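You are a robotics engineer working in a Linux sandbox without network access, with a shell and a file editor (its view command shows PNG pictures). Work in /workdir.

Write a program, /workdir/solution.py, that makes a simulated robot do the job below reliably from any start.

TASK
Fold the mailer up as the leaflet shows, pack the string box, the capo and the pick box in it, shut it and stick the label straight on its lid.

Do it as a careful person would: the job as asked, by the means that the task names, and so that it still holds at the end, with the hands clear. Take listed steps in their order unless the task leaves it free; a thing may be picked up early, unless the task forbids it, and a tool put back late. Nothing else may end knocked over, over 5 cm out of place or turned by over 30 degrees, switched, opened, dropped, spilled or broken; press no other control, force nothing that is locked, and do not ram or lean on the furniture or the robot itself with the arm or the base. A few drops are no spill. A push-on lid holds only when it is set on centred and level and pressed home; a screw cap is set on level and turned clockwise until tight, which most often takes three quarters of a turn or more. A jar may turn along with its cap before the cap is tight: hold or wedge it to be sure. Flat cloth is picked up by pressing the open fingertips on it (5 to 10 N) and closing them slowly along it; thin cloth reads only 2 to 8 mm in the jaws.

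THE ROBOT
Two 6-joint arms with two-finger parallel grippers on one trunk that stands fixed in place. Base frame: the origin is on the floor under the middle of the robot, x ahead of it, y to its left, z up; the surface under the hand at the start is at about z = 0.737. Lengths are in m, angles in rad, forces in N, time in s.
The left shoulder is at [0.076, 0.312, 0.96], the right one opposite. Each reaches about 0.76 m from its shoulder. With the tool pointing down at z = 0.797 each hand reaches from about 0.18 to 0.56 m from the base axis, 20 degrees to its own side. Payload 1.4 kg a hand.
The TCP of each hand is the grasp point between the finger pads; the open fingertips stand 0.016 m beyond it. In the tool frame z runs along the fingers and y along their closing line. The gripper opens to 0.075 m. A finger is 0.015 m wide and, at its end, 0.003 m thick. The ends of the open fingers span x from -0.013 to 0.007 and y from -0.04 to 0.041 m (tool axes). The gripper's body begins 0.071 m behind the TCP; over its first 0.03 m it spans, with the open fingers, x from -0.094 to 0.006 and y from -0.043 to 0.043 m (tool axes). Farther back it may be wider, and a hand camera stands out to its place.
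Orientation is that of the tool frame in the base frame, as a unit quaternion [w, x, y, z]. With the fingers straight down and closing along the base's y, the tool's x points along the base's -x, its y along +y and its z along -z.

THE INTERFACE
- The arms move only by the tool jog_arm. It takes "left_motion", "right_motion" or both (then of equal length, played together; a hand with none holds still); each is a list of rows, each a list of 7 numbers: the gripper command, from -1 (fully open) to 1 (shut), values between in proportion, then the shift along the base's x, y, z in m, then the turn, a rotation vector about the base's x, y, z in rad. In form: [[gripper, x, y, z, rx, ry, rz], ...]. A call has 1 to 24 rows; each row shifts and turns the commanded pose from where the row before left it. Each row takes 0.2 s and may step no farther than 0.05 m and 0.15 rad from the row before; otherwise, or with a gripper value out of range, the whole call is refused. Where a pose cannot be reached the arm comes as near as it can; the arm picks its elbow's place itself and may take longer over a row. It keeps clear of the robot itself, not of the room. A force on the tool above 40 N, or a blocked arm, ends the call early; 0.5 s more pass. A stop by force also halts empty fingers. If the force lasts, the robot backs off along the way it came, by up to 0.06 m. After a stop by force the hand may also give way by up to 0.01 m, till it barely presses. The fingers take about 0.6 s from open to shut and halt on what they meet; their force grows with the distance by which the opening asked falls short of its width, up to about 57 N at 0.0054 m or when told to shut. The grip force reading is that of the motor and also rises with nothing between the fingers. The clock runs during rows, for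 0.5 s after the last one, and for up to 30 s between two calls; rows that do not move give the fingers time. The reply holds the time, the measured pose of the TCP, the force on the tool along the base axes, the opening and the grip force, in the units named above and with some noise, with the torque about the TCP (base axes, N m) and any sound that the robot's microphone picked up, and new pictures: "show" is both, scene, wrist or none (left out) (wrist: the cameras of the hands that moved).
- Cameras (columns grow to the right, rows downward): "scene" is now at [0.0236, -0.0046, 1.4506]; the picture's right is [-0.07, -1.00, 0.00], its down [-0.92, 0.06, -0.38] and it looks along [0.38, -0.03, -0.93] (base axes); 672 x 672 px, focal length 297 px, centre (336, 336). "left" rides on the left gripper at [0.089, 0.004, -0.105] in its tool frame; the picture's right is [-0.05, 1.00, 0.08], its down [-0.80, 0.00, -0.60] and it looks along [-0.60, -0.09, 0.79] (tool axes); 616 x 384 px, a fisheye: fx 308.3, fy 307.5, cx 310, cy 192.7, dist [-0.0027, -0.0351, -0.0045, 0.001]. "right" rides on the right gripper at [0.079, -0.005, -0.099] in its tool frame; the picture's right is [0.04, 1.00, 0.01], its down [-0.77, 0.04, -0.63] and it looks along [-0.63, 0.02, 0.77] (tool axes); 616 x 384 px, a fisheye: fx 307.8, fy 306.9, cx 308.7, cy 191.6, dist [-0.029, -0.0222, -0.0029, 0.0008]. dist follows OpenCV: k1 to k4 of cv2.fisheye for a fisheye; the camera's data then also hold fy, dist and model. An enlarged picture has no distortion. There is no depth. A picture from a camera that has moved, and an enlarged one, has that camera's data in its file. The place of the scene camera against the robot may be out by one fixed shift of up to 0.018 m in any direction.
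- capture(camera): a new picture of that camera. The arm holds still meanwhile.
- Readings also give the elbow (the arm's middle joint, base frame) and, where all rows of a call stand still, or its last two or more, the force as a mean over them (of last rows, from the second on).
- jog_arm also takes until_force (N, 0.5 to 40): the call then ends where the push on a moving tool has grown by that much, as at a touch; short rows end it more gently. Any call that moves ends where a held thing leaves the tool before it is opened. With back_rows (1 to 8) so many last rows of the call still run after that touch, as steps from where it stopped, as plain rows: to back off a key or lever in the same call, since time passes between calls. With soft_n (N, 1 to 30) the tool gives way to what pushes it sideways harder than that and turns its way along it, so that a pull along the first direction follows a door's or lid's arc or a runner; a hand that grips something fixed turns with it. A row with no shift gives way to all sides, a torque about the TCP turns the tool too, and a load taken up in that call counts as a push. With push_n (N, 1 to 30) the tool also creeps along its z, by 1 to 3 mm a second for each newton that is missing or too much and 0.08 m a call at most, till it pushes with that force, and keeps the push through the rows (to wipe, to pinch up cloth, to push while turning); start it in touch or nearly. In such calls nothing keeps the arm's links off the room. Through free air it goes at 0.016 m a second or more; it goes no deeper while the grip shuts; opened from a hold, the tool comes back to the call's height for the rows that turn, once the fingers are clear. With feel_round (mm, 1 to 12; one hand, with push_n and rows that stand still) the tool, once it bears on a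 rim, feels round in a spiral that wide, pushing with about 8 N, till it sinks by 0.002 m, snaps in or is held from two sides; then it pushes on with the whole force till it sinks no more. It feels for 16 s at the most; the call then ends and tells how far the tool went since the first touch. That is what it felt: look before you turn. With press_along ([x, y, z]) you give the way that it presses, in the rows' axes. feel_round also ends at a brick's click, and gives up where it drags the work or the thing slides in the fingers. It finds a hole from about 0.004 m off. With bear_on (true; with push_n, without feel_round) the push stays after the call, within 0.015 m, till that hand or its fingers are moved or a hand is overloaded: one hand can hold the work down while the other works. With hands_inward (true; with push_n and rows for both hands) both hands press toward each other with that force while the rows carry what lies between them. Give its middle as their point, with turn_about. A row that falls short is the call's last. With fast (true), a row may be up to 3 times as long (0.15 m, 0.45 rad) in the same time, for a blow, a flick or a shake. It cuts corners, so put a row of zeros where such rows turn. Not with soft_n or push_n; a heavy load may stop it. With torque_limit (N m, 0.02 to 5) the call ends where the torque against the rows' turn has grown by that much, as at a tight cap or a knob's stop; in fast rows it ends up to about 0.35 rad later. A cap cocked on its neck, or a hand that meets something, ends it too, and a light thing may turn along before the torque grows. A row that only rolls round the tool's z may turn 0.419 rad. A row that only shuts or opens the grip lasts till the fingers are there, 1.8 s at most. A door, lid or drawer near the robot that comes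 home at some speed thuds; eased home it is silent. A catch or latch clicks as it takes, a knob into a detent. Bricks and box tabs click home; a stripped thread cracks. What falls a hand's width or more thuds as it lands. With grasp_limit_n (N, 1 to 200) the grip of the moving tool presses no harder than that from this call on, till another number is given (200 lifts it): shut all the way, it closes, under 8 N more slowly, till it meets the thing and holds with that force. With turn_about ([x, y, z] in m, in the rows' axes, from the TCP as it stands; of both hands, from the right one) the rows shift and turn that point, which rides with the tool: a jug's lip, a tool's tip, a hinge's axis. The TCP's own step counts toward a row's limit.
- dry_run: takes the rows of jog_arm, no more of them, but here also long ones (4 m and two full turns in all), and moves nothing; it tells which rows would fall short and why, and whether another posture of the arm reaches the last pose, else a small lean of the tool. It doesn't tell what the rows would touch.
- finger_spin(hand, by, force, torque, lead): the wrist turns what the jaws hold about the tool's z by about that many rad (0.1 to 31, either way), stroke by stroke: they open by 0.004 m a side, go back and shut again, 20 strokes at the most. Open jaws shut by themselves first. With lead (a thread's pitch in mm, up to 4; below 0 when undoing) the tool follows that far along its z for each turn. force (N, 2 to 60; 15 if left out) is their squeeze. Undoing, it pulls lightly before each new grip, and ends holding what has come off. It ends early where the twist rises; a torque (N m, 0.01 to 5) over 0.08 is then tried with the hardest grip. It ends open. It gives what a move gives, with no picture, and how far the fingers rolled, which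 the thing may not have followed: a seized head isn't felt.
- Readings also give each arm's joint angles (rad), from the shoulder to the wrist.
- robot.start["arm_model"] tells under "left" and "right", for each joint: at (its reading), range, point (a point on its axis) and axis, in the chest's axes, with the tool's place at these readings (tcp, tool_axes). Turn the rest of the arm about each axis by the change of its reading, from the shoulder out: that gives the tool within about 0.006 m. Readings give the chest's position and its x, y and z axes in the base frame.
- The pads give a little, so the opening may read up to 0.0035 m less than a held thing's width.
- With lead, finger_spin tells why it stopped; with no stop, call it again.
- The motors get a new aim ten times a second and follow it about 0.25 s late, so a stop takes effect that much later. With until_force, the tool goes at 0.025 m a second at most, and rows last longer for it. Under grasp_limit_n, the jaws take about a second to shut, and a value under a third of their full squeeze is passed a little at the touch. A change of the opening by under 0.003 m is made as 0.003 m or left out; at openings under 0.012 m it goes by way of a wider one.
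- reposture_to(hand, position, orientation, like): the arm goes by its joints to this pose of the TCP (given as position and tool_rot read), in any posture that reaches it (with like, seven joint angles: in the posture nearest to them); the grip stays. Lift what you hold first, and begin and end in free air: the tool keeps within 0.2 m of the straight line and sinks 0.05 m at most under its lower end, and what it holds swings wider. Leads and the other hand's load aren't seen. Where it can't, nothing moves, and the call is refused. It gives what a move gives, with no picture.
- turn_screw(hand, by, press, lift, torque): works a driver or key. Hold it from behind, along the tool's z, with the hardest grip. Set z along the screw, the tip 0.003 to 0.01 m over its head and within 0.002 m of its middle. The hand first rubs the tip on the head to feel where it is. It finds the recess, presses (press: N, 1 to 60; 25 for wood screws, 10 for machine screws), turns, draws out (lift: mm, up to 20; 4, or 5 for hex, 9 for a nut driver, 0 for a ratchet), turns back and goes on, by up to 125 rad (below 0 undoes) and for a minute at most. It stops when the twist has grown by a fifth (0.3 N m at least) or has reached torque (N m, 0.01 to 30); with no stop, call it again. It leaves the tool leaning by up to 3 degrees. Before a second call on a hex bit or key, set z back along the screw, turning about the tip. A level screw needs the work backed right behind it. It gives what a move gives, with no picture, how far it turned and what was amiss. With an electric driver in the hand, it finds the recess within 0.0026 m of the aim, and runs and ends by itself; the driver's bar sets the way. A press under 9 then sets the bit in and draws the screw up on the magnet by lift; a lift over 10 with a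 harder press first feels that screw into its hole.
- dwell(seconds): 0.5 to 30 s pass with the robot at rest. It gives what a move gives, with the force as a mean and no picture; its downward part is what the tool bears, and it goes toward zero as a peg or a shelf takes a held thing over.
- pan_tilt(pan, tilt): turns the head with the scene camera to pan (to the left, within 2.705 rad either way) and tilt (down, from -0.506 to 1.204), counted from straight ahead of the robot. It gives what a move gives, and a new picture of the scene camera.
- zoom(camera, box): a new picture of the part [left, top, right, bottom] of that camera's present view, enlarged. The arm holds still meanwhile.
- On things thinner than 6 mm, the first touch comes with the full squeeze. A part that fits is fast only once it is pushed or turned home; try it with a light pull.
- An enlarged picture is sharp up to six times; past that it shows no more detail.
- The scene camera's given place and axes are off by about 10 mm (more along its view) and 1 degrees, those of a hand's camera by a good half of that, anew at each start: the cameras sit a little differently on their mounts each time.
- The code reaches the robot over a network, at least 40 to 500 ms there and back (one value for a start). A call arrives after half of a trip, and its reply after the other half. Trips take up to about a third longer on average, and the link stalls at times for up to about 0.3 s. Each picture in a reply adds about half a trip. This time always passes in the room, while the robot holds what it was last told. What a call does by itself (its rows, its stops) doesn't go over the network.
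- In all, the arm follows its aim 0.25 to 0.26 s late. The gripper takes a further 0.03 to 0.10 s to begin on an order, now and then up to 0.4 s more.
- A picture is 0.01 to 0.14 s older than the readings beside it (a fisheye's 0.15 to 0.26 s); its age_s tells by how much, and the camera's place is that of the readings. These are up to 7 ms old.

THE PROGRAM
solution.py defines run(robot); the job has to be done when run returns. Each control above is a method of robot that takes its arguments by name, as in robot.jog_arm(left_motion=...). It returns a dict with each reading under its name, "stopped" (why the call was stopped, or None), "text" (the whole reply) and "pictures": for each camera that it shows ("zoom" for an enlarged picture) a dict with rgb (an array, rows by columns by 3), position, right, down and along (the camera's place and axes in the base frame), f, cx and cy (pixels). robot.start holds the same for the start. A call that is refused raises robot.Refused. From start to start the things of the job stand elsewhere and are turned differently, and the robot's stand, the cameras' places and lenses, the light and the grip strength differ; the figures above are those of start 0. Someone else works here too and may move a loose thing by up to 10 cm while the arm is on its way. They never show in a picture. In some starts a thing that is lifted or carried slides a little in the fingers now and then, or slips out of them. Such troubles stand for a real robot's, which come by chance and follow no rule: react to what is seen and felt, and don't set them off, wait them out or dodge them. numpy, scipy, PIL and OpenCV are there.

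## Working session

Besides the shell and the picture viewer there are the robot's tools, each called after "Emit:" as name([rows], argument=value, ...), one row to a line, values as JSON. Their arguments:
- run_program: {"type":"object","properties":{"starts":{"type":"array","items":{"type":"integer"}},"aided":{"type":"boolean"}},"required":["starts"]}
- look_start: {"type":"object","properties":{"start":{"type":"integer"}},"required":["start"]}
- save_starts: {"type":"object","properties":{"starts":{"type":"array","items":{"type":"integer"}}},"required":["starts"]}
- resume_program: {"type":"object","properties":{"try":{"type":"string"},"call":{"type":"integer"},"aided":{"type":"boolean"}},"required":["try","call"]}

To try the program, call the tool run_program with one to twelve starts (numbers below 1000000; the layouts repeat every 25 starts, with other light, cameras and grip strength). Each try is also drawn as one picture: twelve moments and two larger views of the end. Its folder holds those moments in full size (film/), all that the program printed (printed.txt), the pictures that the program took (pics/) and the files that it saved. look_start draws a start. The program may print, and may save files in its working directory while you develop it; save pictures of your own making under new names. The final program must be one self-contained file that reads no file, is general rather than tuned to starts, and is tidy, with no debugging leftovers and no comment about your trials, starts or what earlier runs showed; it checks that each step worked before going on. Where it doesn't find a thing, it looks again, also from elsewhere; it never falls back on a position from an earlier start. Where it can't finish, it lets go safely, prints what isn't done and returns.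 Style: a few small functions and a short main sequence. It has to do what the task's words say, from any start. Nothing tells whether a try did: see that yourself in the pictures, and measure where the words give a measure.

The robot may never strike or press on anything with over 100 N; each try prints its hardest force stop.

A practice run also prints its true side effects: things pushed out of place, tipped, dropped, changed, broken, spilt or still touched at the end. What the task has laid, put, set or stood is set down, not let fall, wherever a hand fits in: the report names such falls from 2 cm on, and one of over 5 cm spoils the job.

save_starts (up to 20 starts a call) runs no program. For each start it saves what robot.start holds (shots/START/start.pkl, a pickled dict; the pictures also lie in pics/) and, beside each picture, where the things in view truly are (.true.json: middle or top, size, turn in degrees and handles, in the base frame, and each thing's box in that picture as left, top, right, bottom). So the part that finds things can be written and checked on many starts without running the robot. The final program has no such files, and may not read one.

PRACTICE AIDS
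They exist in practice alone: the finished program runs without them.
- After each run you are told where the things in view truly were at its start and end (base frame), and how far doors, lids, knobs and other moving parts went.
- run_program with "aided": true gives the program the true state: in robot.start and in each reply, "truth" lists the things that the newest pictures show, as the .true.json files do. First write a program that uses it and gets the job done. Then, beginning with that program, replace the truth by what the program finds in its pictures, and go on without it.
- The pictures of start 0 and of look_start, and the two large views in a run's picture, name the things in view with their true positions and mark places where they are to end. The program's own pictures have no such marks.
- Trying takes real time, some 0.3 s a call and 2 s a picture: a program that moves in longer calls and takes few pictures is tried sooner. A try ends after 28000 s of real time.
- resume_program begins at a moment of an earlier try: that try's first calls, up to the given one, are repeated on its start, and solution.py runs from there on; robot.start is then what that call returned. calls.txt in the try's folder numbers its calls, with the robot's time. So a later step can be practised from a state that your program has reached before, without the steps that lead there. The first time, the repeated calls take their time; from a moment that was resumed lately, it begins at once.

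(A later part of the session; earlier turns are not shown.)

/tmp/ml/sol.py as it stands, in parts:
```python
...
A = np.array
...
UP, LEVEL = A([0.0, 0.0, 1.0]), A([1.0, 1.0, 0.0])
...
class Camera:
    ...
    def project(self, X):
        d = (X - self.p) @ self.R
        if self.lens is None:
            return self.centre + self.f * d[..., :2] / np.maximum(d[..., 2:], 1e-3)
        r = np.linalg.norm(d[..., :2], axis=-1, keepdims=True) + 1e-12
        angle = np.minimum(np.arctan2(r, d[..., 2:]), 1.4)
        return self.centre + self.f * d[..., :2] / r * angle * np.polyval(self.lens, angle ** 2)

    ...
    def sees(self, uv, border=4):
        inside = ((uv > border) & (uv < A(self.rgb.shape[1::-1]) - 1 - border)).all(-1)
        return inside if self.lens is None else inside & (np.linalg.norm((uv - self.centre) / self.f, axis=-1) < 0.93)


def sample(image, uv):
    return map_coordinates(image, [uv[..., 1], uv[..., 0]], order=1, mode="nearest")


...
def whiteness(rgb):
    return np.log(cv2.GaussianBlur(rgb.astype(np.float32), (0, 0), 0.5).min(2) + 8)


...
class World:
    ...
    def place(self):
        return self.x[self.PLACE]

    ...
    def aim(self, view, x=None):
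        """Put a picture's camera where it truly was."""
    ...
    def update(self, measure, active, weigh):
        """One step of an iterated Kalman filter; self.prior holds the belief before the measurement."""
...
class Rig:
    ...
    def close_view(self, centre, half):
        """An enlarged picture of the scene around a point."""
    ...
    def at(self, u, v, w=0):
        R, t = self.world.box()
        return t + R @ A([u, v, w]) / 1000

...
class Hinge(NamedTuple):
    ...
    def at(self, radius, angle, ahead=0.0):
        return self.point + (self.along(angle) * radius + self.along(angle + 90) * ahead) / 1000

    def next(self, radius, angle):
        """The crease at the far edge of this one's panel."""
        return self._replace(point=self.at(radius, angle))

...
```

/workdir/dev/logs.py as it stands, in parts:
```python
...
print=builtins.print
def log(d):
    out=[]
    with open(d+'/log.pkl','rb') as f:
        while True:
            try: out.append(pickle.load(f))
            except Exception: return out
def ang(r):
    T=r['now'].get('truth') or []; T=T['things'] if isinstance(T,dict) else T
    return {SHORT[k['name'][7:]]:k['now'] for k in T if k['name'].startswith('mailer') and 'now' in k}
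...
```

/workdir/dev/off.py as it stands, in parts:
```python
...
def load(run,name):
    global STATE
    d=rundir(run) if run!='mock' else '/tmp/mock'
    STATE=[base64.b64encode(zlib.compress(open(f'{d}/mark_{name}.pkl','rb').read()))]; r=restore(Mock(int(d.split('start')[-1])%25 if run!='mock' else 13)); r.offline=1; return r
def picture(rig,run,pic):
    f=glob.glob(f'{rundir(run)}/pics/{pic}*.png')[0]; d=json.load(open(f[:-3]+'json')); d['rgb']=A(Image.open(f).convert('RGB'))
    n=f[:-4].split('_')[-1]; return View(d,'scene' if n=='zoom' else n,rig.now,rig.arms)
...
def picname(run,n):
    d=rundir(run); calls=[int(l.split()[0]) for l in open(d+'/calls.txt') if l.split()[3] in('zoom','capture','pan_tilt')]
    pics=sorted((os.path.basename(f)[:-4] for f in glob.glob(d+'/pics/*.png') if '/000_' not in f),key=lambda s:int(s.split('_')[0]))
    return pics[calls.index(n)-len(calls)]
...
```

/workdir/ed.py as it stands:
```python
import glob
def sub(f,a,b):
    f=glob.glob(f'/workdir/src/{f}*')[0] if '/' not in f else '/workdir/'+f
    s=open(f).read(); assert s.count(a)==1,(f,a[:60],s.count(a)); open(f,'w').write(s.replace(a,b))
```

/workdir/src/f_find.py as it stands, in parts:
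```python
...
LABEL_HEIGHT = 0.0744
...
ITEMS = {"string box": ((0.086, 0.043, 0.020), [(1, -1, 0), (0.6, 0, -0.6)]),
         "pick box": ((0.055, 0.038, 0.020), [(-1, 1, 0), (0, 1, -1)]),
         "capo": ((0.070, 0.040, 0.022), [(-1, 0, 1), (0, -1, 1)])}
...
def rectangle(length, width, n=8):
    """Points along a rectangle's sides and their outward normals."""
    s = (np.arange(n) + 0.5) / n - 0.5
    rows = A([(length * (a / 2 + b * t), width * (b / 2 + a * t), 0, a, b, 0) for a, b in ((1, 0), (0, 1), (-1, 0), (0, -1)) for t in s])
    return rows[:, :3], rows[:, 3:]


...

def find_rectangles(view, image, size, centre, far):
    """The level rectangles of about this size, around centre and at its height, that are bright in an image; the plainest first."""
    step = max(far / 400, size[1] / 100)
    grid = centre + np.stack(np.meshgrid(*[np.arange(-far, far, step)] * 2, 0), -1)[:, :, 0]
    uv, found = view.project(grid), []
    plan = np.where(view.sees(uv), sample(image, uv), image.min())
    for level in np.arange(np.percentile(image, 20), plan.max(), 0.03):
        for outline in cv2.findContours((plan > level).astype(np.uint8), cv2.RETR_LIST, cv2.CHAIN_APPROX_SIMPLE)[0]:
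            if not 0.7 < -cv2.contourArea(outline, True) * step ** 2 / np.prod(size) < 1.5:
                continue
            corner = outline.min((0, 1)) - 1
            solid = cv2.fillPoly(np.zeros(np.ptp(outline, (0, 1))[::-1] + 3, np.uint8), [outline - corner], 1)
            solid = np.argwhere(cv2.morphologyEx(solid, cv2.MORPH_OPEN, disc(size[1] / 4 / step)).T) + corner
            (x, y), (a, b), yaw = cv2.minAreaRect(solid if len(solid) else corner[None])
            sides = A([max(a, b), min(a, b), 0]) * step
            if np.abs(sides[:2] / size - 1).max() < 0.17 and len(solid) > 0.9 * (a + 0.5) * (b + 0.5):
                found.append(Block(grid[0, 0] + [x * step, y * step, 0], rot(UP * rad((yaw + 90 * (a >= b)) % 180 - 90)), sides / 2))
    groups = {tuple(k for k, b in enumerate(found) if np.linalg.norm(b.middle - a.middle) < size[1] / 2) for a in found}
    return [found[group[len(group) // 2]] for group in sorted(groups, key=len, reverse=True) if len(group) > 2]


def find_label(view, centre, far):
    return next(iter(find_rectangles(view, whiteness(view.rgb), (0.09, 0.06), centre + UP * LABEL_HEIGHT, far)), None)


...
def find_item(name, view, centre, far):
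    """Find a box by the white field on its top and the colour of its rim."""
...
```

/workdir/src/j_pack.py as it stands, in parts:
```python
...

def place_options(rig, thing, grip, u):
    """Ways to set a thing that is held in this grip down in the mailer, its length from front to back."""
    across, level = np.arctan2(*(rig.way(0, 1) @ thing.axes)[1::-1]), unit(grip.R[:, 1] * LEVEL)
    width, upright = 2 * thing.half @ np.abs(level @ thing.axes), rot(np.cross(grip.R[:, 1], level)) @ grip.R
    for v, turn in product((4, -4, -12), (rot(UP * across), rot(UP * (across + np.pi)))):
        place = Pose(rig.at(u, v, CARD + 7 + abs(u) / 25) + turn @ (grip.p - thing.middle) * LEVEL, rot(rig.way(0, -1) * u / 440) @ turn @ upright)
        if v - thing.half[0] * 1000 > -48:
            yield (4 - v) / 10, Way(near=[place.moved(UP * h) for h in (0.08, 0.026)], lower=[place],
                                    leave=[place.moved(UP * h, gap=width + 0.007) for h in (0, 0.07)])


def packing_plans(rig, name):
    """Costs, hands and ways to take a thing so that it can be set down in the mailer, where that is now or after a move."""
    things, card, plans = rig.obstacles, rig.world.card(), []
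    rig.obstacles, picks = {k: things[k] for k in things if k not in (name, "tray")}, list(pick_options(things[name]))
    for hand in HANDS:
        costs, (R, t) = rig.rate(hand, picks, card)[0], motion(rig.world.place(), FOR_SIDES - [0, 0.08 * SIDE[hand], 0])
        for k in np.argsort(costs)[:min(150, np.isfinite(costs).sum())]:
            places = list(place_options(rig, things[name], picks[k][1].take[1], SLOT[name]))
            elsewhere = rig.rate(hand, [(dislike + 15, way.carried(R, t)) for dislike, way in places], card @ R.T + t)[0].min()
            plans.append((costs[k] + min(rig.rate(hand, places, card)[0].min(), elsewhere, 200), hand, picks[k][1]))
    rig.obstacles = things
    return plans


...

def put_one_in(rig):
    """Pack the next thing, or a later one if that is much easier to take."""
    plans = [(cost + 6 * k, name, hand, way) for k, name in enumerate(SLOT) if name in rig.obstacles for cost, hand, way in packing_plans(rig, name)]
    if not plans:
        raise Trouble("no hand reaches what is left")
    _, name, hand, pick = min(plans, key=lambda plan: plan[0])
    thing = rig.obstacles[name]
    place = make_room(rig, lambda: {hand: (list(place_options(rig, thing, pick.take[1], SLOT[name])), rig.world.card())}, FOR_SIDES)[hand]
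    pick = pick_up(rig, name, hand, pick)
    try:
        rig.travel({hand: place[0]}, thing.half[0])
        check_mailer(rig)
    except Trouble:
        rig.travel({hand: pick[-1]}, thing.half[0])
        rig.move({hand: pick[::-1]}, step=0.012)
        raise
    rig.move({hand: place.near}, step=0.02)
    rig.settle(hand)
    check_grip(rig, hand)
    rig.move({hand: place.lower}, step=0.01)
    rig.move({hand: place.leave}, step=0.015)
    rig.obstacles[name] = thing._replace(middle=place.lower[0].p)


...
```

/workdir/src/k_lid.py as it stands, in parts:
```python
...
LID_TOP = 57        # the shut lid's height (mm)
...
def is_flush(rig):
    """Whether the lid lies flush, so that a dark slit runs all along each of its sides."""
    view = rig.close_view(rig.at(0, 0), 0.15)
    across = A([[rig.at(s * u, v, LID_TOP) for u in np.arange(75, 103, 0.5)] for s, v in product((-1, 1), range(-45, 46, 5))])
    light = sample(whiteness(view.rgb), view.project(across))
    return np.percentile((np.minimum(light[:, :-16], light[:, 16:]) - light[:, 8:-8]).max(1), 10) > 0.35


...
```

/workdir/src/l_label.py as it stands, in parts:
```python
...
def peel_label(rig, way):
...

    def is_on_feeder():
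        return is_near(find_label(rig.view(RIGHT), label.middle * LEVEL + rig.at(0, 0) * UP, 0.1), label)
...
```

```bash
cd /workdir && cat > /tmp/s3.py <<'EOF'
exec(open('/workdir/dev/logs.py').read())
res=[]
V=np.arange(-66,-29,1.)
for d in sorted(sum((glob.glob(f'/workdir/runs/{a}_*') for a in sys.argv[1:]),[])):
    if not os.path.exists(d+'/log.pkl'): continue
    run=d[14:]; T={}; rig=None
    for r in log(d):
        a=ang(r); T.update(a); by=[b.split(':')[0] for b in r['by']]
        if r['control']=='zoom' and (by[-2] in('is_on','is_flush','_is_flush')) and T.get('lid',0)>40:
            if rig is None: rig=load(run,max(int(f.split('_')[-1][:-4]) for f in glob.glob(d+'/mark_*') if int(f.split('_')[-1][:-4])<r['n']))
            rig.now.update(r['now']); rig.world.x=r['x'].copy()
            v=rig.world.aim(picture(rig,run,picname(run,r['n'])))
            P=A([[rig.at(u,vv,57) for vv in V] for u in list(range(-76,-20,3))+list(range(55,77,3))])
            g=np.median(sample(np.log(v.rgb.sum(2)+24.),v.project(P)),0)
            across = A([[rig.at(s * u, vv, 57) for u in np.arange(75, 103, 0.5)] for s, vv in product((-1, 1), range(-54, 46, 3))])
            light = sample(whiteness(v.rgb), v.project(across))
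            m=(np.minimum(light[:, :-16], light[:, 16:]) - light[:, 8:-8]).max(1).reshape(2,-1)
            res.append((run,r['n'],T['lid'],g-g[-1],m,light))
pickle.dump(res,open('/tmp/s3.pkl','wb'))
last=None
for run,n,lid,g,m,_ in res:
    if (run,round(lid))!=last: print(run[:3],run[9:],n,'%3.0f'%lid,' '.join('%3.0f'%(x*100) for x in g[2:26]),'|',m[:,:3].round(2).tolist())
    last=(run,round(lid))
print(V[2:26])
EOF
python3 /tmp/s3.py 12[0-6] | cut -c1-200
```

```text
120 54 777  91   1   4 -14 -33 -40 -35 -23 -10  -4   0   0   0   1   0   1   1   0   0   0   0  -0   0  -1  -1 | [[2.309999942779541, 2.1500000953674316, 2.259999990463257], [1.5, 1.090000033378601, 1
120 66 809  91  12   3 -25 -40 -69 -72 -36  -5  -1   2   1   1   1   0  -0  -1  -1  -1  -0  -1  -1  -1  -0  -1 | [[1.899999976158142, 1.7100000381469727, 1.3799999952316284], [2.1600000858306885, 2.28
120 67 1057  56   4   3   4   3   2   2   3   1   2   2   1   2   2   2   2   2   1   1   1   1   1   1  -0   2 | [[1.0800000429153442, 0.17000000178813934, 0.07999999821186066], [0.8899999856948853, 
120 67 1106  69   8   7   7   8   9   7   7   6   9   9   7   8   7   9   9   7   6   7   5   5   5   4   4   3 | [[0.3700000047683716, 0.25999999046325684, 0.2199999988079071], [0.05000000074505806, 
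120 73 827  91  -5  -4 -42 -40 -29 -23 -14  -7  -2   1   1   2   1   1   2   1  -0   1   1   1   1   1   1   0 | [[2.0, 1.8899999856948853, 1.559999942779541], [1.8899999856948853, 1.9500000476837158,
120 8 791  91  -3  -8 -38 -32 -28 -22 -13  -6  -3  -1  -0  -0  -0  -0  -0  -1  -1  -0  -1  -1  -1  -1  -1  -0 | [[2.1500000953674316, 2.0, 2.1500000953674316], [1.5800000429153442, 1.7799999713897705,
121 54 739  91   2   7 -10 -23 -42 -40 -26 -12  -5  -1   0   2   0   0   1   0   0   1   1   1   1   1   1   1 | [[2.180000066757202, 1.8200000524520874, 1.590000033378601], [1.2300000190734863, 0.870
121 60 630  91  -4   2 -22 -34 -31 -23 -14  -8  -3  -0   0   0   0   0  -0  -0  -0  -0  -1  -0  -0  -0  -1  -1 | [[2.0899999141693115, 1.8700000047683716, 2.0999999046325684], [1.7699999809265137, 1.7
121 61 681  91   1 -14 -38 -42 -40 -32 -21  -9  -4  -0   0  -0   0   1   1   1   0   1   0   0   1   0   0   1 | [[2.25, 1.8700000047683716, 1.350000023841858], [1.809999942779541, 1.7999999523162842,
121 69 748  55 -18 -28 -60 -65 -155 -135 -122 -112 -107 -106 -104 -106 -55   1   1   2   2   2   2   2   1   2   2   1 | [[0.4399999976158142, 0.23999999463558197, 0.28999999165534973], [0.31000000238
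121 69 757  56 -32 -25   3   2   2   2   2   2   2   1   1   1   1   1   1   1   1   1   1   1   0   0   1   1 | [[1.3799999952316284, 1.0800000429153442, 0.8999999761581421], [2.119999885559082, 1.86
121 69 768  55 -23 -22 -22  -8   2   3   2   3   2   2   2   2   2   1   1   1   1   1   1   1   1   1   0   1 | [[0.33000001311302185, 0.7799999713897705, 1.100000023841858], [1.909999966621399, 1.54
121 71 700  91  -0  10  -9 -21 -39 -35 -24 -10  -4  -0   1   1   0   1   1   0  -0   1   0   0  -1   0  -1  -1 | [[2.0899999141693115, 2.059999942779541, 2.2300000190734863], [1.6699999570846558, 1.62
121 71 746  90   4   9  -6 -29   6  -9  -3  -1   0   1   2   3   3   2   2   1   1   1   1   0   0   1   1  -0 | [[1.7799999713897705, 1.8200000524520874, 1.5099999904632568], [1.3300000429153442, 1.0
121 77 779  91  13   6 -11 -22 -76 -66 -59 -28  -3   1   3   3   4   3   3   2   1   1   1  -0   1   1   1   0 | [[1.6799999475479126, 1.809999942779541, 1.4900000095367432], [1.7300000190734863, 1.34
121 84 716  91 -17   6 -18 -43 -28 -24 -16 -10  -6  -2  -1  -1  -0   0   1   1  -0  -0   1   0  -0  -0   0   0 | [[1.9600000381469727, 1.909999966621399, 1.8899999856948853], [1.409999966621399, 1.460
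121 84 746  90 -19   8  -9 -25 -20 -16  -9  -5  -2  -0   1   1   0   0   1  -0  -1  -0   1   1   0   1   0   1 | [[1.7300000190734863, 1.7599999904632568, 1.7300000190734863], [1.0399999618530273, 1.0
121 89 872  91  -9  11 -21 -51 -31 -29 -22 -12  -4   0   1   1   1   1   1   1   1   1   1   0   0   0   0   0 | [[1.7899999618530273, 1.6399999856948853, 1.5499999523162842], [1.6799999475479126, 1.6
121 90 679  91 -21   8  -9 -25 -31 -27 -19 -11  -6  -1  -1  -0  -1  -0  -1  -1  -1  -1  -0  -1  -0  -0  -0   0 | [[1.9900000095367432, 1.850000023841858, 1.7699999809265137], [1.3200000524520874, 1.37
121 99 982  91 -11  -5 -22 -37 -33 -21 -12  -7  -4  -2  -0  -1  -0  -1  -1  -0  -0  -1   0  -0  -0  -0  -0  -0 | [[1.9900000095367432, 1.850000023841858, 1.8300000429153442], [1.1100000143051147, 0.99
124 100 732  90   8 -21 -54 -28 -19 -11  -7  -4  -2  -0  -1  -1  -1  -1  -1  -1  -1  -1  -1  -1  -1  -1  -1  -0 | [[1.3300000429153442, 1.3300000429153442, 1.4800000190734863], [2.009999990463257, 1.9
124 100 788  65 -15 -37 -58 -192 -224 -221 -214 -209 -213 -11   3   1   2   1   1   1   1   1   1   2   1   1   0   1 | [[0.11999999731779099, 0.20000000298023224, 0.4399999976158142], [0.059999998658
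124 101 804  91 -33   1 -18 -53 -23 -20 -14  -8  -4  -1  -1  -0  -1  -1   0  -1  -0  -0  -0  -0  -1  -0  -1  -1 | [[1.2599999904632568, 1.3300000429153442, 1.2799999713897705], [1.5299999713897705, 1.
124 101 848  76 -39 -58 -79 -87 -74 -59 -47 -42 -36 -34 -33 -32 -32 -30 -31 -30 -30 -28 -28 -29 -31 -33 -35 -24 | [[0.9599999785423279, 1.2899999618530273, 1.1100000143051147], [1.840000033378601, 1.3
124 102 876  55 -85 -66 -74 -126 -196 -281 -277 -274 -271 -279 -39  -5  -2  -2  -1  -0  -2  -3  -2  -2  -1  -1  -1  -1 | [[0.1599999964237213, 0.23999999463558197, 0.8700000047683716], [-0.03999999910
124 102 906  52 -46 -23 -50 -65 -202 -279 -273 -268 -269 -241 -232 -208 -190 -180 -182 -180 -160 -156 -155 -149 -152 -159 -152   2 | [[0.10000000149011612, 0.17000000178813934, 0.3199999928474426], [0
124 102 913  57 -46 -28 -44 -68 -182 -269 -266 -268 -234 -233 -218 -186 -170 -168 -153 -141   4   0  -0   0  -0  -0  -0  -0 | [[0.17000000178813934, 0.20000000298023224, 0.1899999976158142], [0.050000
124 102 920  55 -62 -36 -55 -72 -221 -269 -264 -254 -233 -221 -196 -196 -180 -153 -155 -153 -35   0  -1  -0  -1  -1  -1  -0 | [[0.05999999865889549, 0.10999999940395355, 0.3400000035762787], [0.270000
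124 102 929  90 -47  -2 -29 -70 -21 -23 -14 -11  -9  -7  -5  -3  -3  -3  -3  -2  -3  -4  -3  -2  -2  -2  -2  -2 | [[1.690000057220459, 1.7899999618530273, 1.3899999856948853], [1.6100000143051147, 1.5
124 102 1038  58 -17 -26 -63 -81 -254 -262 -243 -167 -166 -171 -164 -158 -32  -7  -7  -6  -4  -4  -4  -4  -3  -1  -2  -2 | [[0.25999999046325684, 0.38999998569488525, 0.2199999988079071], [-0.00999999
124 103 801  91 -10   3 -28 -74 -43 -42 -32 -17  -9  -6  -2  -1  -2  -1  -0  -1  -1  -1  -0  -0  -0  -1  -0  -0 | [[1.2899999618530273, 1.25, 1.2000000476837158], [1.7799999713897705, 1.99000000953674
124 103 864  89   2   6 -17 -26 -34  -0  -3  -2  -1   1   1   2   2   2   2   2   2   1   1   1   1   1   1   1 | [[1.9700000286102295, 2.200000047683716, 2.180000066757202], [1.309999942779541, 1.230
124 105 824  91   9  -5 -24 -58 -59 -58 -24  -5   0   0   1   1   2   1  -0  -0   0   0  -1  -0  -0  -1  -1  -1 | [[2.0799999237060547, 2.1700000762939453, 2.0999999046325684], [1.909999966621399, 1.9
124 106 806  90 -16   5 -36 -80 -32 -23 -13  -6  -3   0   1   2   1   0   0   0   0  -0   0   0  -0  -1  -0  -0 | [[2.119999885559082, 2.119999885559082, 1.7799999713897705], [1.8300000429153442, 1.84
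124 107 720  91 -26   7 -10 -35 -33 -27 -18 -12  -6  -3  -1   0  -0   1   0   0   0   0   0   1   0   1   0   0 | [[1.9800000190734863, 1.9700000286102295, 2.009999990463257], [1.399999976158142, 1.29
124 109 720  91   5   6 -21 -54 -58 -52 -43 -19  -8  -2  -0  -0  -1  -0  -0  -1  -1  -1  -1  -0  -0  -0  -0  -0 | [[1.8200000524520874, 1.690000057220459, 1.559999942779541], [1.7100000381469727, 1.58
124 109 764  90   7   9  -5 -24  -7  -5  -6  -3  -1   0   1   2   2   1   1   1   0  -1  -1  -1  -1  -1  -1  -1 | [[1.7999999523162842, 1.6100000143051147, 1.4800000190734863], [0.8500000238418579, 0.
124 112 743  91 -28   7 -34 -68 -27 -21 -12  -6  -2   0   1   1   2   1   1   1   1   0   0   1   0   0   0   0 | [[1.9199999570846558, 2.190000057220459, 1.9800000190734863], [2.2100000381469727, 1.8
124 112 786  90  -6 -39 -53 -84 -50 -35 -21 -16 -12 -10  -8  -7  -7  -8 -10 -12 -15  -7   1  -5  -3  -2  -0   1 | [[0.7400000095367432, 1.5099999904632568, 0.9399999976158142], [1.350000023841858, 1.4
124 113 680  91   5  10  -8 -36 -55 -50 -47 -19  -5  -1   1   1   0   0   1   0   0   0   0   0   0  -1   0  -0 | [[1.9199999570846558, 2.0299999713897705, 1.9700000286102295], [2.1600000858306885, 2.
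124 113 727  89  12   8 -12 -31 -20   4  -4  -3  -1  -0   0   2   1   1   0   0  -1  -1  -1  -2  -1  -1  -1  -1 | [[2.240000009536743, 1.899999976158142, 1.7699999809265137], [1.159999966621399, 1.070
124 117 866  91  -5   3 -12 -27 -42 -36 -23 -11  -6  -1  -0   1  -1   0  -1  -3  -2  -1  -1  -2  -1  -1  -1  -1 | [[2.140000104904175, 2.130000114440918, 2.1600000858306885], [1.6699999570846558, 1.59
124 122 874  91  17   1 -26 -57 -88 -85 -39  -2   1   3   4   3   3   2   3   2   2   2   1   2   1   1   1   1 | [[2.0999999046325684, 2.0299999713897705, 2.2200000286102295], [2.180000066757202, 2.2
125 100 690  91   7  -4 -23 -25 -22 -13  -8  -3   1   4   3   4   4   4   4   3   3   3   3   2   1   2   2   1 | [[2.0, 2.009999990463257, 2.059999942779541], [1.7000000476837158, 1.6299999952316284,
126 104 745  91  -3  -5 -34 -45 -39 -34 -25 -13  -6  -2  -0  -1  -1  -1  -1  -1  -1  -2  -1  -1  -1  -1  -1  -1 | [[1.8600000143051147, 1.690000057220459, 1.559999942779541], [1.940000057220459, 2.029
126 108 866  91   7   8 -16 -35 -45 -40 -32 -13  -3   0   3   2   3   2   2   2   1   1   1   1   1   0   1  -0 | [[2.140000104904175, 1.9299999475479126, 2.130000114440918], [1.7000000476837158, 1.50
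126 110 673  91  -2   6 -12 -28 -40 -33 -20  -9  -3  -0   2   2   1   2   1   1   1   1   1   1   0   0   1   1 | [[2.059999942779541, 2.0, 1.940000057220459], [1.4500000476837158, 1.2100000381469727,
126 111 664  82 -33 -42 -61 -74 -90 -53 -36 -30 -27 -26 -28 -30 -22  -5  -6  -4  -3  -1  -0   2   1   1   1   1 | [[1.5199999809265137, 1.2000000476837158, 1.309999942779541], [1.3700000047683716, 1.2
126 111 717  69 -25   5   2   3   3   4   4   4   4   4   3   4   4   4   4   4   4   3   3   3   2   3   3   3 | [[0.11999999731779099, 0.18000000715255737, 0.09000000357627869], [0.2199999988079071,
126 111 743  49 -19 -19 -24 -63 -88 -249 -219 -170 -171 -155 -146 -135 -128 -132 -126 -120 -120 -118 -117 -115 -114 -114   6   3 | [[0.3499999940395355, 0.3100000023841858, 0.49000000953674316], [0.02
126 111 766  55 -24 -23 -28   7   3   4   4   3   4   4   3   3   2   2   2   2   1   1   1   2   1   1   0   0 | [[0.4300000071525574, 0.4300000071525574, 0.4399999976158142], [0.1899999976158142, 0.
126 111 789  50 -22 -20 -28 -66 -99 -187 -176 -173 -135 -128 -116 -111 -129 -119 -116 -109 -111 -110 -102 -101 -61   3   0  -1 | [[0.23000000417232513, 0.46000000834465027, 0.44999998807907104], [0.02
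126 111 813  56 -27 -26 -29 -62 -77   4   1   1   1   0  -0  -0  -0  -1  -1  -0   0  -0  -0  -0   1   1   1   1 | [[0.4399999976158142, 0.6100000143051147, 0.4699999988079071], [0.30000001192092896, 0
126 111 867  47 -22 -22 -18 -34 -39 -190 -204 -191 -198 -193 -177 -148 -137 -124 -118 -106 -107 -99 -97 -93 -86 -89 -91 -87 | [[0.23999999463558197, 0.25999999046325684, 0.17000000178813934], [0.66000
126 111 887  56 -24  -1   2   3   2   2   2   1   1   1   1   1   1   1   1   1   0   1  -0  -0   0   0   1   0 | [[1.3799999952316284, 1.5499999523162842, 0.800000011920929], [1.2000000476837158, 0.9
126 111 908  49 -18 -17 -19 -34 -45 -192 -174 -192 -175 -180 -133 -130 -105 -90 -102 -75 -84 -80 -65 -75 -62 -79 -61 -67 | [[0.15000000596046448, 0.09000000357627869, 0.36000001430511475], [0.68999999
126 111 930  55 -15 -33 -77 -123 -214 -192 -197 -170 -153 -140 -111 -133 -114 -123  10   3   2   2   2   2   2   2   2   2 | [[0.07000000029802322, 0.15000000596046448, 0.09000000357627869], [0.680000
126 114 732  91  -9   1 -38 -44 -31 -24 -14  -5  -2   1   2   1   1   1   1   1   1   0   0   0  -0  -0  -0   0 | [[2.059999942779541, 2.0899999141693115, 1.909999966621399], [1.940000057220459, 1.799
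126 115 675  91 -29   6 -16 -33 -28 -22 -14  -8  -4  -0   0   0   0   0  -0   0  -0  -0  -0  -1  -0  -0  -0  -0 | [[2.140000104904175, 2.140000104904175, 2.0799999237060547], [1.440000057220459, 1.659
126 116 817  91  11  -7 -35 -65 -72 -74 -19  -4   2   3   3   0   2   1   0   0  -1  -1   1  -0  -0   0  -1  -1 | [[1.9600000381469727, 1.690000057220459, 1.7799999713897705], [2.5199999809265137, 2.4
126 118 741  91  -7  -3 -36 -46 -35 -26 -17  -9  -4  -0  -0   0  -0  -0   1  -0  -0  -0  -0  -0  -1  -1  -0  -0 | [[2.140000104904175, 2.059999942779541, 2.140000104904175], [1.6399999856948853, 1.360
126 119 741  91 -12 -10 -58 -31 -23 -17 -12  -7  -3  -1  -0  -0  -1  -0  -1  -1  -0   0  -0  -0  -0  -0  -0  -1 | [[2.180000066757202, 1.9800000190734863, 2.0899999141693115], [1.8600000143051147, 1.9
126 119 823  90 -23  -2 -36 -39 -12  -9  -3  -1   2   2   3   3   3   3   3   2   2   0   1   1   1   0   0   0 | [[2.049999952316284, 2.140000104904175, 1.940000057220459], [0.5, 0.4699999988079071, 
126 119 836  91 -21  -8 -44 -36 -19 -14  -8  -3   1   3   3   2   3   3   2   2   0   1   0   0   0  -0  -1  -1 | [[2.0299999713897705, 1.9700000286102295, 2.0399999618530273], [0.9300000071525574, 1.
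126 120 748  91   0   3 -19 -29 -25 -17 -10  -4  -1   2   2   2   2   2   2   2   2   2   2   2   2   2   1   1 | [[2.0299999713897705, 2.049999952316284, 2.0299999713897705], [1.5299999713897705, 1.5
126 121 688  91  15  17   4 -40 -69 -67 -57 -51  -5   1   4   5   5   5   5   4   3   3   3   3   3   1   1   1 | [[2.180000066757202, 1.7400000095367432, 1.1200000047683716], [1.840000033378601, 1.86
126 123 767  91  -5 -11 -61 -39 -35 -29 -17  -8  -4   0   1   1  -0   1  -0  -0  -0  -1  -0  -1  -1  -1   0  -1 | [[1.8700000047683716, 1.4800000190734863, 1.4600000381469727], [1.8200000524520874, 1.
[-64. -63. -62. -61. -60. -59. -58. -57. -56. -55. -54. -53. -52. -51. -50. -49. -48. -47. -46. -45. -44. -43. -42. -41.]
```

```bash
cd /workdir && cat > /tmp/ed1.py <<'EOF'
from ed import sub
sub('k_','''    """Whether the lid lies flush, so that a dark slit runs all along each of its sides."""
    view = rig.close_view(rig.at(0, 0), 0.15)
    across = A([[rig.at(s * u, v, LID_TOP) for u in np.arange(75, 103, 0.5)] for s, v in product((-1, 1), range(-45, 46, 5))])
    light = sample(whiteness(view.rgb), view.project(across))
    return np.percentile((np.minimum(light[:, :-16], light[:, 16:]) - light[:, 8:-8]).max(1), 10) > 0.35
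''','''    """Whether the lid lies flush: a dark slit runs all along each of its sides, and none of the tuck flap shows in front."""
    view = rig.close_view(rig.at(0, 0), 0.15)
    across = [[rig.at(s * u, v, LID_TOP) for u in np.arange(75, 103, 0.5)] for s, v in product((-1, 1), range(-45, 46, 5))]
    along = [[rig.at(u, v, LID_TOP) for u in range(-75, -20)] for v in (-54, -30)]
    sides, (front, top) = (sample(whiteness(view.rgb), view.project(A(lines))) for lines in (across, along))
    slits = (np.minimum(sides[:, :-16], sides[:, 16:]) - sides[:, 8:-8]).max(1)
    return np.percentile(slits, 10) > 0.35 and abs(np.median(front - top)) < 0.15
''')
sub('f_','''    plan = np.where(view.sees(uv), sample(image, uv), image.min())
    for level in np.arange(np.percentile(image, 20), plan.max(), 0.03):
''','''    seen = view.sees(uv) & (np.abs(grid - centre).max(2) < far - 2 * step)
    plan = np.where(seen, sample(image, uv), np.inf)    # what is seen only in part merges with the outside
    for level in np.arange(np.percentile(image, 20), plan[seen].max(initial=-9), 0.03):
''')
EOF
PYTHONPATH=. python3 /tmp/ed1.py; cat dev/off.py | head -60; cat /tmp/e1.py | head -40
```

```text
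"""offline: load src + dbg, restore a mark, load a picture as a View"""
import sys,glob,json,pickle,zlib,base64,os
sys.path.insert(0,'/workdir'); sys.path.insert(0,'/workdir/dev')
from PIL import Image
from m import rundir
from mock import Mock
exec(compile(''.join(open(f).read()+'\n' for f in sorted(glob.glob('/workdir/src/*.py')))+open('/workdir/dev/dbg.py').read(),'all','exec'))
def load(run,name):
    global STATE
    d=rundir(run) if run!='mock' else '/tmp/mock'
    STATE=[base64.b64encode(zlib.compress(open(f'{d}/mark_{name}.pkl','rb').read()))]; r=restore(Mock(int(d.split('start')[-1])%25 if run!='mock' else 13)); r.offline=1; return r
def picture(rig,run,pic):
    f=glob.glob(f'{rundir(run)}/pics/{pic}*.png')[0]; d=json.load(open(f[:-3]+'json')); d['rgb']=A(Image.open(f).convert('RGB'))
    n=f[:-4].split('_')[-1]; return View(d,'scene' if n=='zoom' else n,rig.now,rig.arms)
def mockrig(n):
    rig=RIG[0]=Rig(Mock(n)); rig.stage=''; mock_bearings(rig); return rig
def records(run):
    out=[]
    with open(rundir(run)+'/data.pkl','rb') as f:
        while True:
            try: out.append(dict(pickle.load(f),run=run))
            except EOFError: return out
def stage(rig,r):
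    rig.now.update(r['now']); rig.world.x,rig.world.P=r['x'].copy(),r['P'].copy(); rig.n=r['n']; v=rig.world.aim(picture(rig,r['run'],picname(r['run'],r['n'])))
    if v.name=='scene' and not os.environ.get('NOBD'):
        h=head_of(rig,r['run']); v.card=h.card; v.room=cv2.remap(h.room,((np.stack(np.meshgrid(*map(np.arange,v.rgb.shape[1::-1])),-1)-v.centre)/v.f*h.f+h.centre).astype(np.float32),None,cv2.INTER_LINEAR)
    return v
HEADS={}
def head_of(rig,run):
    if run in HEADS: return HEADS[run]
    d=rundir(run); m=sorted(int(f.split('_')[-1][:-4]) for f in glob.glob(d+'/mark_*'))[1]; keep=RIG[0],dict(TRUTH); r=load(run,m); RIG[0]=keep[0]; TRUTH.update(keep[1])
    calls=[l.split() for l in open(d+'/calls.txt')][:m]
    ref=picname(run,[int(c[0]) for c in calls if c[3]=='capture'][-1])
    if 'scene' in ref: h=picture(r,run,ref)
    else:
        h=picture(r,run,picname(run,[int(c[0]) for c in calls if c[3]=='pan_tilt'][-1])); w=picture(r,run,picname(run,m))
        uv=(np.stack(np.meshgrid(*map(np.arange,h.rgb.shape[1::-1])),-1)-h.centre)/h.f*w.f+w.centre; ins=w.sees(uv,0)
        h.rgb=np.where(ins[...,None],cv2.remap(w.rgb,uv.astype(np.float32),None,cv2.INTER_LINEAR),h.rgb)
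    r.view=lambda n:h; h.blank=cv2.resize(r.world.sketch(h)[..., 0], h.rgb.shape[1::-1]); note_colours(r)
    HEADS.clear(); HEADS[run]=r.head; return r.head
def picname(run,n):
    d=rundir(run); calls=[int(l.split()[0]) for l in open(d+'/calls.txt') if l.split()[3] in('zoom','capture','pan_tilt')]
    pics=sorted((os.path.basename(f)[:-4] for f in glob.glob(d+'/pics/*.png') if '/000_' not in f),key=lambda s:int(s.split('_')[0]))
    return pics[calls.index(n)-len(calls)]
def sheet(ims,cols,w):
    ims=[cv2.resize(i,(w,i.shape[0]*w//i.shape[1]),interpolation=cv2.INTER_AREA) for i in ims]; h=max(i.shape[0] for i in ims)
    M=np.zeros((h*-(-len(ims)//cols),w*cols,3),np.uint8)
    for k,i in enumerate(ims): M[k//cols*h:k//cols*h+i.shape[0],k%cols*w:k%cols*w+w]=i if i.ndim==3 else i[...,None]
    Image.fromarray(M).save('/tmp/a.png')
from ed import sub
sub('k_', "np.linspace((a, b), (-6, peak), 6)", "np.linspace((a, b), (-14, peak), 6)")
sub('k_', """    lid, end = crease(rig, "lid", -s * 40), max(26, a - 15)
    for lean, camera in product((0, 12, 24, 34), (1, -1)):
        push = [Pose(lid.next(119.5, angle).at(36, angle + bend, -CARD / 2) - gap / 2 * lid.along(tool + 90),
                     lid.tool(tool, s * lean, camera), gap, -force * lid.along(angle + 8))
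                for angle, bend, tool, gap, force in np.linspace((a, b, 10, 0.055, 0), (end, 124, end - 19, 0.042, 3.5), 5)]
""", """    lid, tense, end = crease(rig, "lid", -s * 40), np.clip(45, a, a + 20), max(26, a - 15)
    # The lid is tipped first: only its spring keeps the flap from running away under the finger.
    stages = [(a, b, 10, 0.055, 0), *np.linspace((tense, b + 10, 10, 0.055, 0.5), (end, 124, end - 19, 0.042, 3.5), 4)]
    for lean, camera in product((0, 12, 24, 34), (1, -1)):
        push = [Pose(lid.next(119.5, angle).at(36, angle + bend, -CARD / 2) - gap / 2 * lid.along(tool + 90),
                     lid.tool(tool, s * lean, camera), gap, -force * lid.along(angle + 8)) for angle, bend, tool, gap, force in stages]
""")
old=open('src/k_lid.py').read(); old=old[old.index('def shut_lid'):]
sub('k_', old, '''def press_lid(rig, spots, force):
    """Press on these spots (u, v) of the lid, one after the other."""
    hand, options = nearer_hand(rig), []
    for tilt, R in LEANS[::3]:
        presses = [pressing(rig.at(*spot, LID_TOP), R, force)[k] for spot in spots for k in (0, 1, 2, 1, 0)]
        options.append(((tilt / 25) ** 2, [presses[0].moved(UP * 0.04)] + presses))
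    way = rig.best({hand: (options, rig.world.card(LID))})[hand]
    rig.travel({hand: way[0]})
    rig.move({hand: way}, step=0.007)


def fold_flaps(rig):
    for hand in (RIGHT, LEFT):
        fold_flap(rig, hand, "wing" + END[hand], wing_options, 155, 82)
    fold_flap(rig, nearer_hand(rig), "tuck", tuck_options, 105, 38)


def shut_lid(rig):
    """Shut the lid unless it is shut. Its tuck flap is to stay short of a right angle, for it holds by springing against the front wall."""
    world = rig.world

    def step(tries):
        if world.angle("lid") > 66:
            press_lid(rig, [(0, -50)], 12)
        elif tries % 2 and (tries > 2 or world.angle("tuck") > 68):
```

```bash
cd /workdir && cat > /tmp/s4.py <<'EOF'
exec(open('/workdir/dev/logs.py').read())
new=find_rectangles
s=open('/workdir/old/src_126/f_find.py').read(); exec(s[s.index('def find_rectangles'):s.index('def find_label')]); old=find_rectangles
import collections; C=collections.Counter()
for d in sorted(sum((glob.glob(f'/workdir/runs/{a}_*') for a in sys.argv[1:]),[])):
    if not os.path.exists(d+'/log.pkl'): continue
    run=d[14:]; TT={}; marks=sorted(int(f.split('_')[-1][:-4]) for f in glob.glob(d+'/mark_*')); rig=load(run,marks[1]); LT={}
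    for r in log(d):
        t=r['now'].get('truth') or []; t=t['things'] if isinstance(t,dict) else t
        for x in t: TT[x['name']]=x
        LT.update(ang(r))
        by=[b.split(':')[0] for b in r['by']]
        if r['control'] not in('zoom','capture'): continue
        who=[b for b in by if b in('locate','_locate','pick_up','is_on_feeder','is_on','is_flush')]
        if not who or 'look' in by: continue
        who=who[-1]
        rig.now.update(r['now']); rig.world.x=r['x'].copy()
        v=rig.world.aim(picture(rig,run,picname(run,r['n']))); table=rig.at(0,0)*UP
        if who=='is_flush':
            rig.close_view=lambda *a:v
            import io,contextlib
            with contextlib.redirect_stdout(io.StringIO()): f=is_flush(rig)
            C[('flush',LT['lid']>88.5,bool(f))]+=1
            if (LT['lid']>88.5)!=f: print(run,r['n'],'flush',f,LT['lid'])
            continue
        if 'locate' in who:
            ray=v.R@[*((A(v.rgb.shape[1::-1])/2-v.centre)/v.f),1]; c=v.p+ray*(table[2]-v.p[2])/ray[2]; jobs=[(n,c,.27) for n in ['label',*ITEMS] if (n=='label')==(c[1]<rig.at(0,0)[1])]
        elif who=='pick_up':
            p=r['pose'][v.name][0]; n=min(ITEMS,key=lambda n:np.linalg.norm((A(TT[n]['centre'])-p)[:2])); jobs=[(n,A(TT[n]['centre'])*LEVEL+table,.08)]
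        elif who=='is_on_feeder': jobs=[('label',rig.obstacles['label'].middle*LEVEL+table,.1)]
        else: jobs=[('label',rig.at(0,0,LID_TOP)-UP*LABEL_HEIGHT,.13)]
        for n,c,far in jobs:
            out=[]
            for find_rectangles in (old,new):
                f=find_label(v,c,far) if n=='label' else find_item(n,v,c,far)
                out.append('none' if f is None else 'ok' if np.linalg.norm((f.middle-TT[n]['centre'])[:2])<.03 else 'WRONG')
            C[(who,n=='label',*out)]+=1
            if out[0]!=out[1] or 'WRONG' in out: print(run,r['n'],who,n,out,flush=True)
for k in sorted(C): print(k,C[k])
EOF
(python3 /tmp/s4.py 124 > /tmp/s4a.txt 2>&1 & python3 /tmp/s4.py 126 > /tmp/s4b.txt 2>&1; wait); cat /tmp/s4a.txt /tmp/s4b.txt
```

```text
124_start100 732 flush False 90.1
124_start101 601 pick_up string box ['ok', 'none']
124_start101 804 flush False 90.8
124_start102 929 flush False 89.6
124_start102 1039 locate label ['WRONG', 'none']
124_start103 801 flush False 90.9
124_start105 824 flush False 90.8
124_start106 806 flush False 90.4
124_start107 720 flush False 90.9
124_start109 720 flush False 91.0
124_start112 743 flush False 90.8
124_start113 680 flush False 90.9
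124_start117 866 flush False 90.6
124_start122 874 flush False 90.9
('flush', False, False) 21
('flush', True, False) 12
('is_on', True, 'none', 'none') 17
('is_on', True, 'ok', 'ok') 10
('is_on_feeder', True, 'none', 'none') 3
('is_on_feeder', True, 'ok', 'ok') 13
('locate', False, 'none', 'none') 81
('locate', False, 'ok', 'ok') 423
('locate', True, 'WRONG', 'none') 1
('locate', True, 'none', 'none') 12
('locate', True, 'ok', 'ok') 39
('pick_up', False, 'ok', 'none') 1
('pick_up', False, 'ok', 'ok') 41
126_start104 546 pick_up string box ['ok', 'none']
126_start104 568 pick_up capo ['ok', 'none']
126_start104 584 locate capo ['ok', 'none']
126_start111 664 flush True 81.5
126_start111 666 flush True 81.5
126_start111 717 flush True 68.9
126_start114 528 pick_up string box ['ok', 'none']
126_start116 821 locate label ['WRONG', 'ok']
126_start123 585 locate string box ['WRONG', 'WRONG']
126_start123 600 locate string box ['WRONG', 'WRONG']
('flush', False, False) 21
('flush', False, True) 3
('flush', True, True) 42
('is_on', True, 'none', 'none') 12
('is_on', True, 'ok', 'ok') 10
('is_on_feeder', True, 'none', 'none') 2
('is_on_feeder', True, 'ok', 'ok') 11
('locate', False, 'WRONG', 'WRONG') 2
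('locate', False, 'none', 'none') 57
('locate', False, 'ok', 'none') 1
('locate', False, 'ok', 'ok') 411
('locate', True, 'WRONG', 'ok') 1
('locate', True, 'ok', 'ok') 35
('pick_up', False, 'none', 'none') 4
('pick_up', False, 'ok', 'none') 3
('pick_up', False, 'ok', 'ok') 37
```

```bash
cd /workdir && cp old/src_126/f_find.py src/f_find.py && cat > /tmp/ed1.py <<'EOF'
from ed import sub
sub('f_','''    return next(iter(find_rectangles(view, whiteness(view.rgb), (0.09, 0.06), centre + UP * LABEL_HEIGHT, far)), None)
''','''    """Find a white rectangle of the label's size with a darker ground all round it."""
    white = whiteness(view.rgb)
    for label in find_rectangles(view, white, (0.09, 0.06), centre + UP * LABEL_HEIGHT, far):
        rim, out = (a @ label.axes.T for a in rectangle(*2 * label.half[:2]))
        paper, ground = (sample(white, view.project(label.middle + rim + by * out)) for by in (-0.003, 0.004))
        if np.percentile(paper - ground, 20) > 0.2:
            return label
''')
EOF
PYTHONPATH=. python3 /tmp/ed1.py; grep -n "is_flush" -B1 -A4 dev/dbg.py; python3 - <<'EOF'
s=open('/tmp/s4.py').read()
s=s.replace("new=find_rectangles","new=find_label").replace("s.index('def find_rectangles'):s.index('def find_label')]); old=find_rectangles","s.index('def find_label'):s.index('def tint')]); old=find_label").replace("for find_rectangles in","for find_label in").replace("f=is_flush(rig)","f=_is_flush(rig)").replace("for n,c,far in jobs:","for n,c,far in [j for j in jobs if j[0]=='label']:")
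open('/tmp/s4.py','w').write(s)
EOF
(python3 /tmp/s4.py 121 124 > /tmp/s4a.txt 2>&1 & python3 /tmp/s4.py 120 126 > /tmp/s4b.txt 2>&1; wait); cat /tmp/s4a.txt /tmp/s4b.txt
```

```text
242-    t=rig.obstacles[name]; print('  pick',name,hand[0],'off %.0f gap %.0f'%(np.linalg.norm((way.take[0].p-t.middle)[:2])*1000,way.take[0].gap*1000),describe(rig,way.take[0])); return old(rig,name,hand,way)
243:@wrap(None,'is_flush')
244-def _(old,rig):
245-    if MOCK(rig): return rig.world.angle('lid')>80
246-    r=old(rig); print('  flush',r,'lid',angles().get('lid'),'~%.0f'%rig.world.angle('lid')); return r
Traceback (most recent call last):
  File "/tmp/s4.py", line 22, in <module>
    with contextlib.redirect_stdout(io.StringIO()): f=_is_flush(rig)
                                                      ^^^^^^^^^
NameError: name '_is_flush' is not defined
Traceback (most recent call last):
  File "/tmp/s4.py", line 22, in <module>
    with contextlib.redirect_stdout(io.StringIO()): f=_is_flush(rig)
                                                      ^^^^^^^^^
NameError: name '_is_flush' is not defined
```

```bash
cd /workdir && python3 - <<'EOF'
s=open('/tmp/s4.py').read()
s=s.replace("import collections;","s=open('/workdir/src/k_lid.py').read(); exec(s[s.index('def is_flush'):s.index('def press_lid')]); _is_flush=is_flush\nimport collections;")
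open('/tmp/s4.py','w').write(s)
EOF
(python3 /tmp/s4.py 121 124 > /tmp/s4a.txt 2>&1 & python3 /tmp/s4.py 120 126 > /tmp/s4b.txt 2>&1; wait); cat /tmp/s4a.txt /tmp/s4b.txt
```

```text
124_start102 1039 locate label ['WRONG', 'none']
('flush', False, False) 38
('flush', True, True) 21
('is_on', True, 'none', 'none') 27
('is_on', True, 'ok', 'ok') 18
('is_on_feeder', True, 'none', 'none') 3
('is_on_feeder', True, 'ok', 'ok') 13
('locate', True, 'WRONG', 'none') 1
('locate', True, 'none', 'none') 24
('locate', True, 'ok', 'ok') 72
126_start116 821 locate label ['WRONG', 'ok']
('flush', False, False) 24
('flush', True, True) 42
('is_on', True, 'none', 'none') 32
('is_on', True, 'ok', 'ok') 13
('is_on_feeder', True, 'none', 'none') 2
('is_on_feeder', True, 'ok', 'ok') 11
('locate', True, 'WRONG', 'ok') 1
('locate', True, 'none', 'none') 12
('locate', True, 'ok', 'ok') 74
```

```bash
cd /workdir && cat > /tmp/s5.py <<'EOF'
exec(open('/workdir/dev/logs.py').read())
s=open('/workdir/src/j_pack.py').read(); src=s[s.index('def place_options'):s.index('def packing_plans')]
for d in sorted(sum((glob.glob(f'/workdir/runs/{a}') for a in sys.argv[1:]),[])):
    run=d[14:]; marks=sorted(int(f.split('_')[-1][:-4]) for f in glob.glob(d+'/mark_*'))
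    n=[r['n'] for r in log(d) if any(b.startswith('put_one_in') for b in r['by'])][0]
    rig=load(run,max(m for m in marks if m<n)); out=''
    for v in (-4,2,8):
        exec(src.replace('(4, -4, -12)',f'({v},)').replace('(4 - v) / 10','0'))
        c,h,w=min(packing_plans(rig,'string box'),key=lambda p:p[0]); t=rig.obstacles['string box']
        out+=f" | v{v} {c:.0f} {h[0]} off{np.linalg.norm((w.take[0].p-t.middle)[:2])*1000:.0f} t{np.degrees(np.arccos(-w.take[0].R[2,2])):.0f}"
    print(run,(rig.world.place()*[1000,1000,57.3]).round(),out,flush=True)
EOF
(python3 /tmp/s5.py '126_start1[02]*' > /tmp/s4a.txt 2>&1 & python3 /tmp/s5.py '126_start11*' > /tmp/s4b.txt 2>&1; wait); cat /tmp/s4a.txt /tmp/s4b.txt
```

```text
126_start104 [ 449. -103.  -91.]  | v-4 6 l off0 t35 | v2 5 l off0 t35 | v8 5 l off0 t35
126_start108 [419.  32. -90.]  | v-4 3 l off0 t25 | v2 5 l off0 t35 | v8 5 l off0 t35
126_start120 [441.  72. -92.]  | v-4 4 l off0 t25 | v2 5 l off0 t35 | v8 5 l off0 t35
Traceback (most recent call last):
  File "/tmp/s5.py", line 9, in <module>
    c,h,w=min(packing_plans(rig,'string box'),key=lambda p:p[0]); t=rig.obstacles['string box']
              ~~~~~~~~~~~~~^^^^^^^^^^^^^^^^^^
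  File "all", line 1944, in packing_plans
  File "all", line 911, in rate
  File "all", line 211, in inverse
ValueError: matmul: Input operand 1 has a mismatch in its core dimension 0, with gufunc signature (n?,k),(k,m?)->(n?,m?) (size 3 is different from 0)
126_start110 [411. -45. -89.]  | v-4 4 l off0 t25 | v2 7 l off0 t35 | v8 6 l off0 t35
126_start111 [ 417.  -62. -100.]  | v-4 3 l off0 t25 | v2 5 l off0 t35 | v8 5 l off0 t35
Traceback (most recent call last):
  File "/tmp/s5.py", line 9, in <module>
    c,h,w=min(packing_plans(rig,'string box'),key=lambda p:p[0]); t=rig.obstacles['string box']
              ~~~~~~~~~~~~~^^^^^^^^^^^^^^^^^^
  File "all", line 1944, in packing_plans
  File "all", line 911, in rate
  File "all", line 211, in inverse
ValueError: matmul: Input operand 1 has a mismatch in its core dimension 0, with gufunc signature (n?,k),(k,m?)->(n?,m?) (size 3 is different from 0)
```

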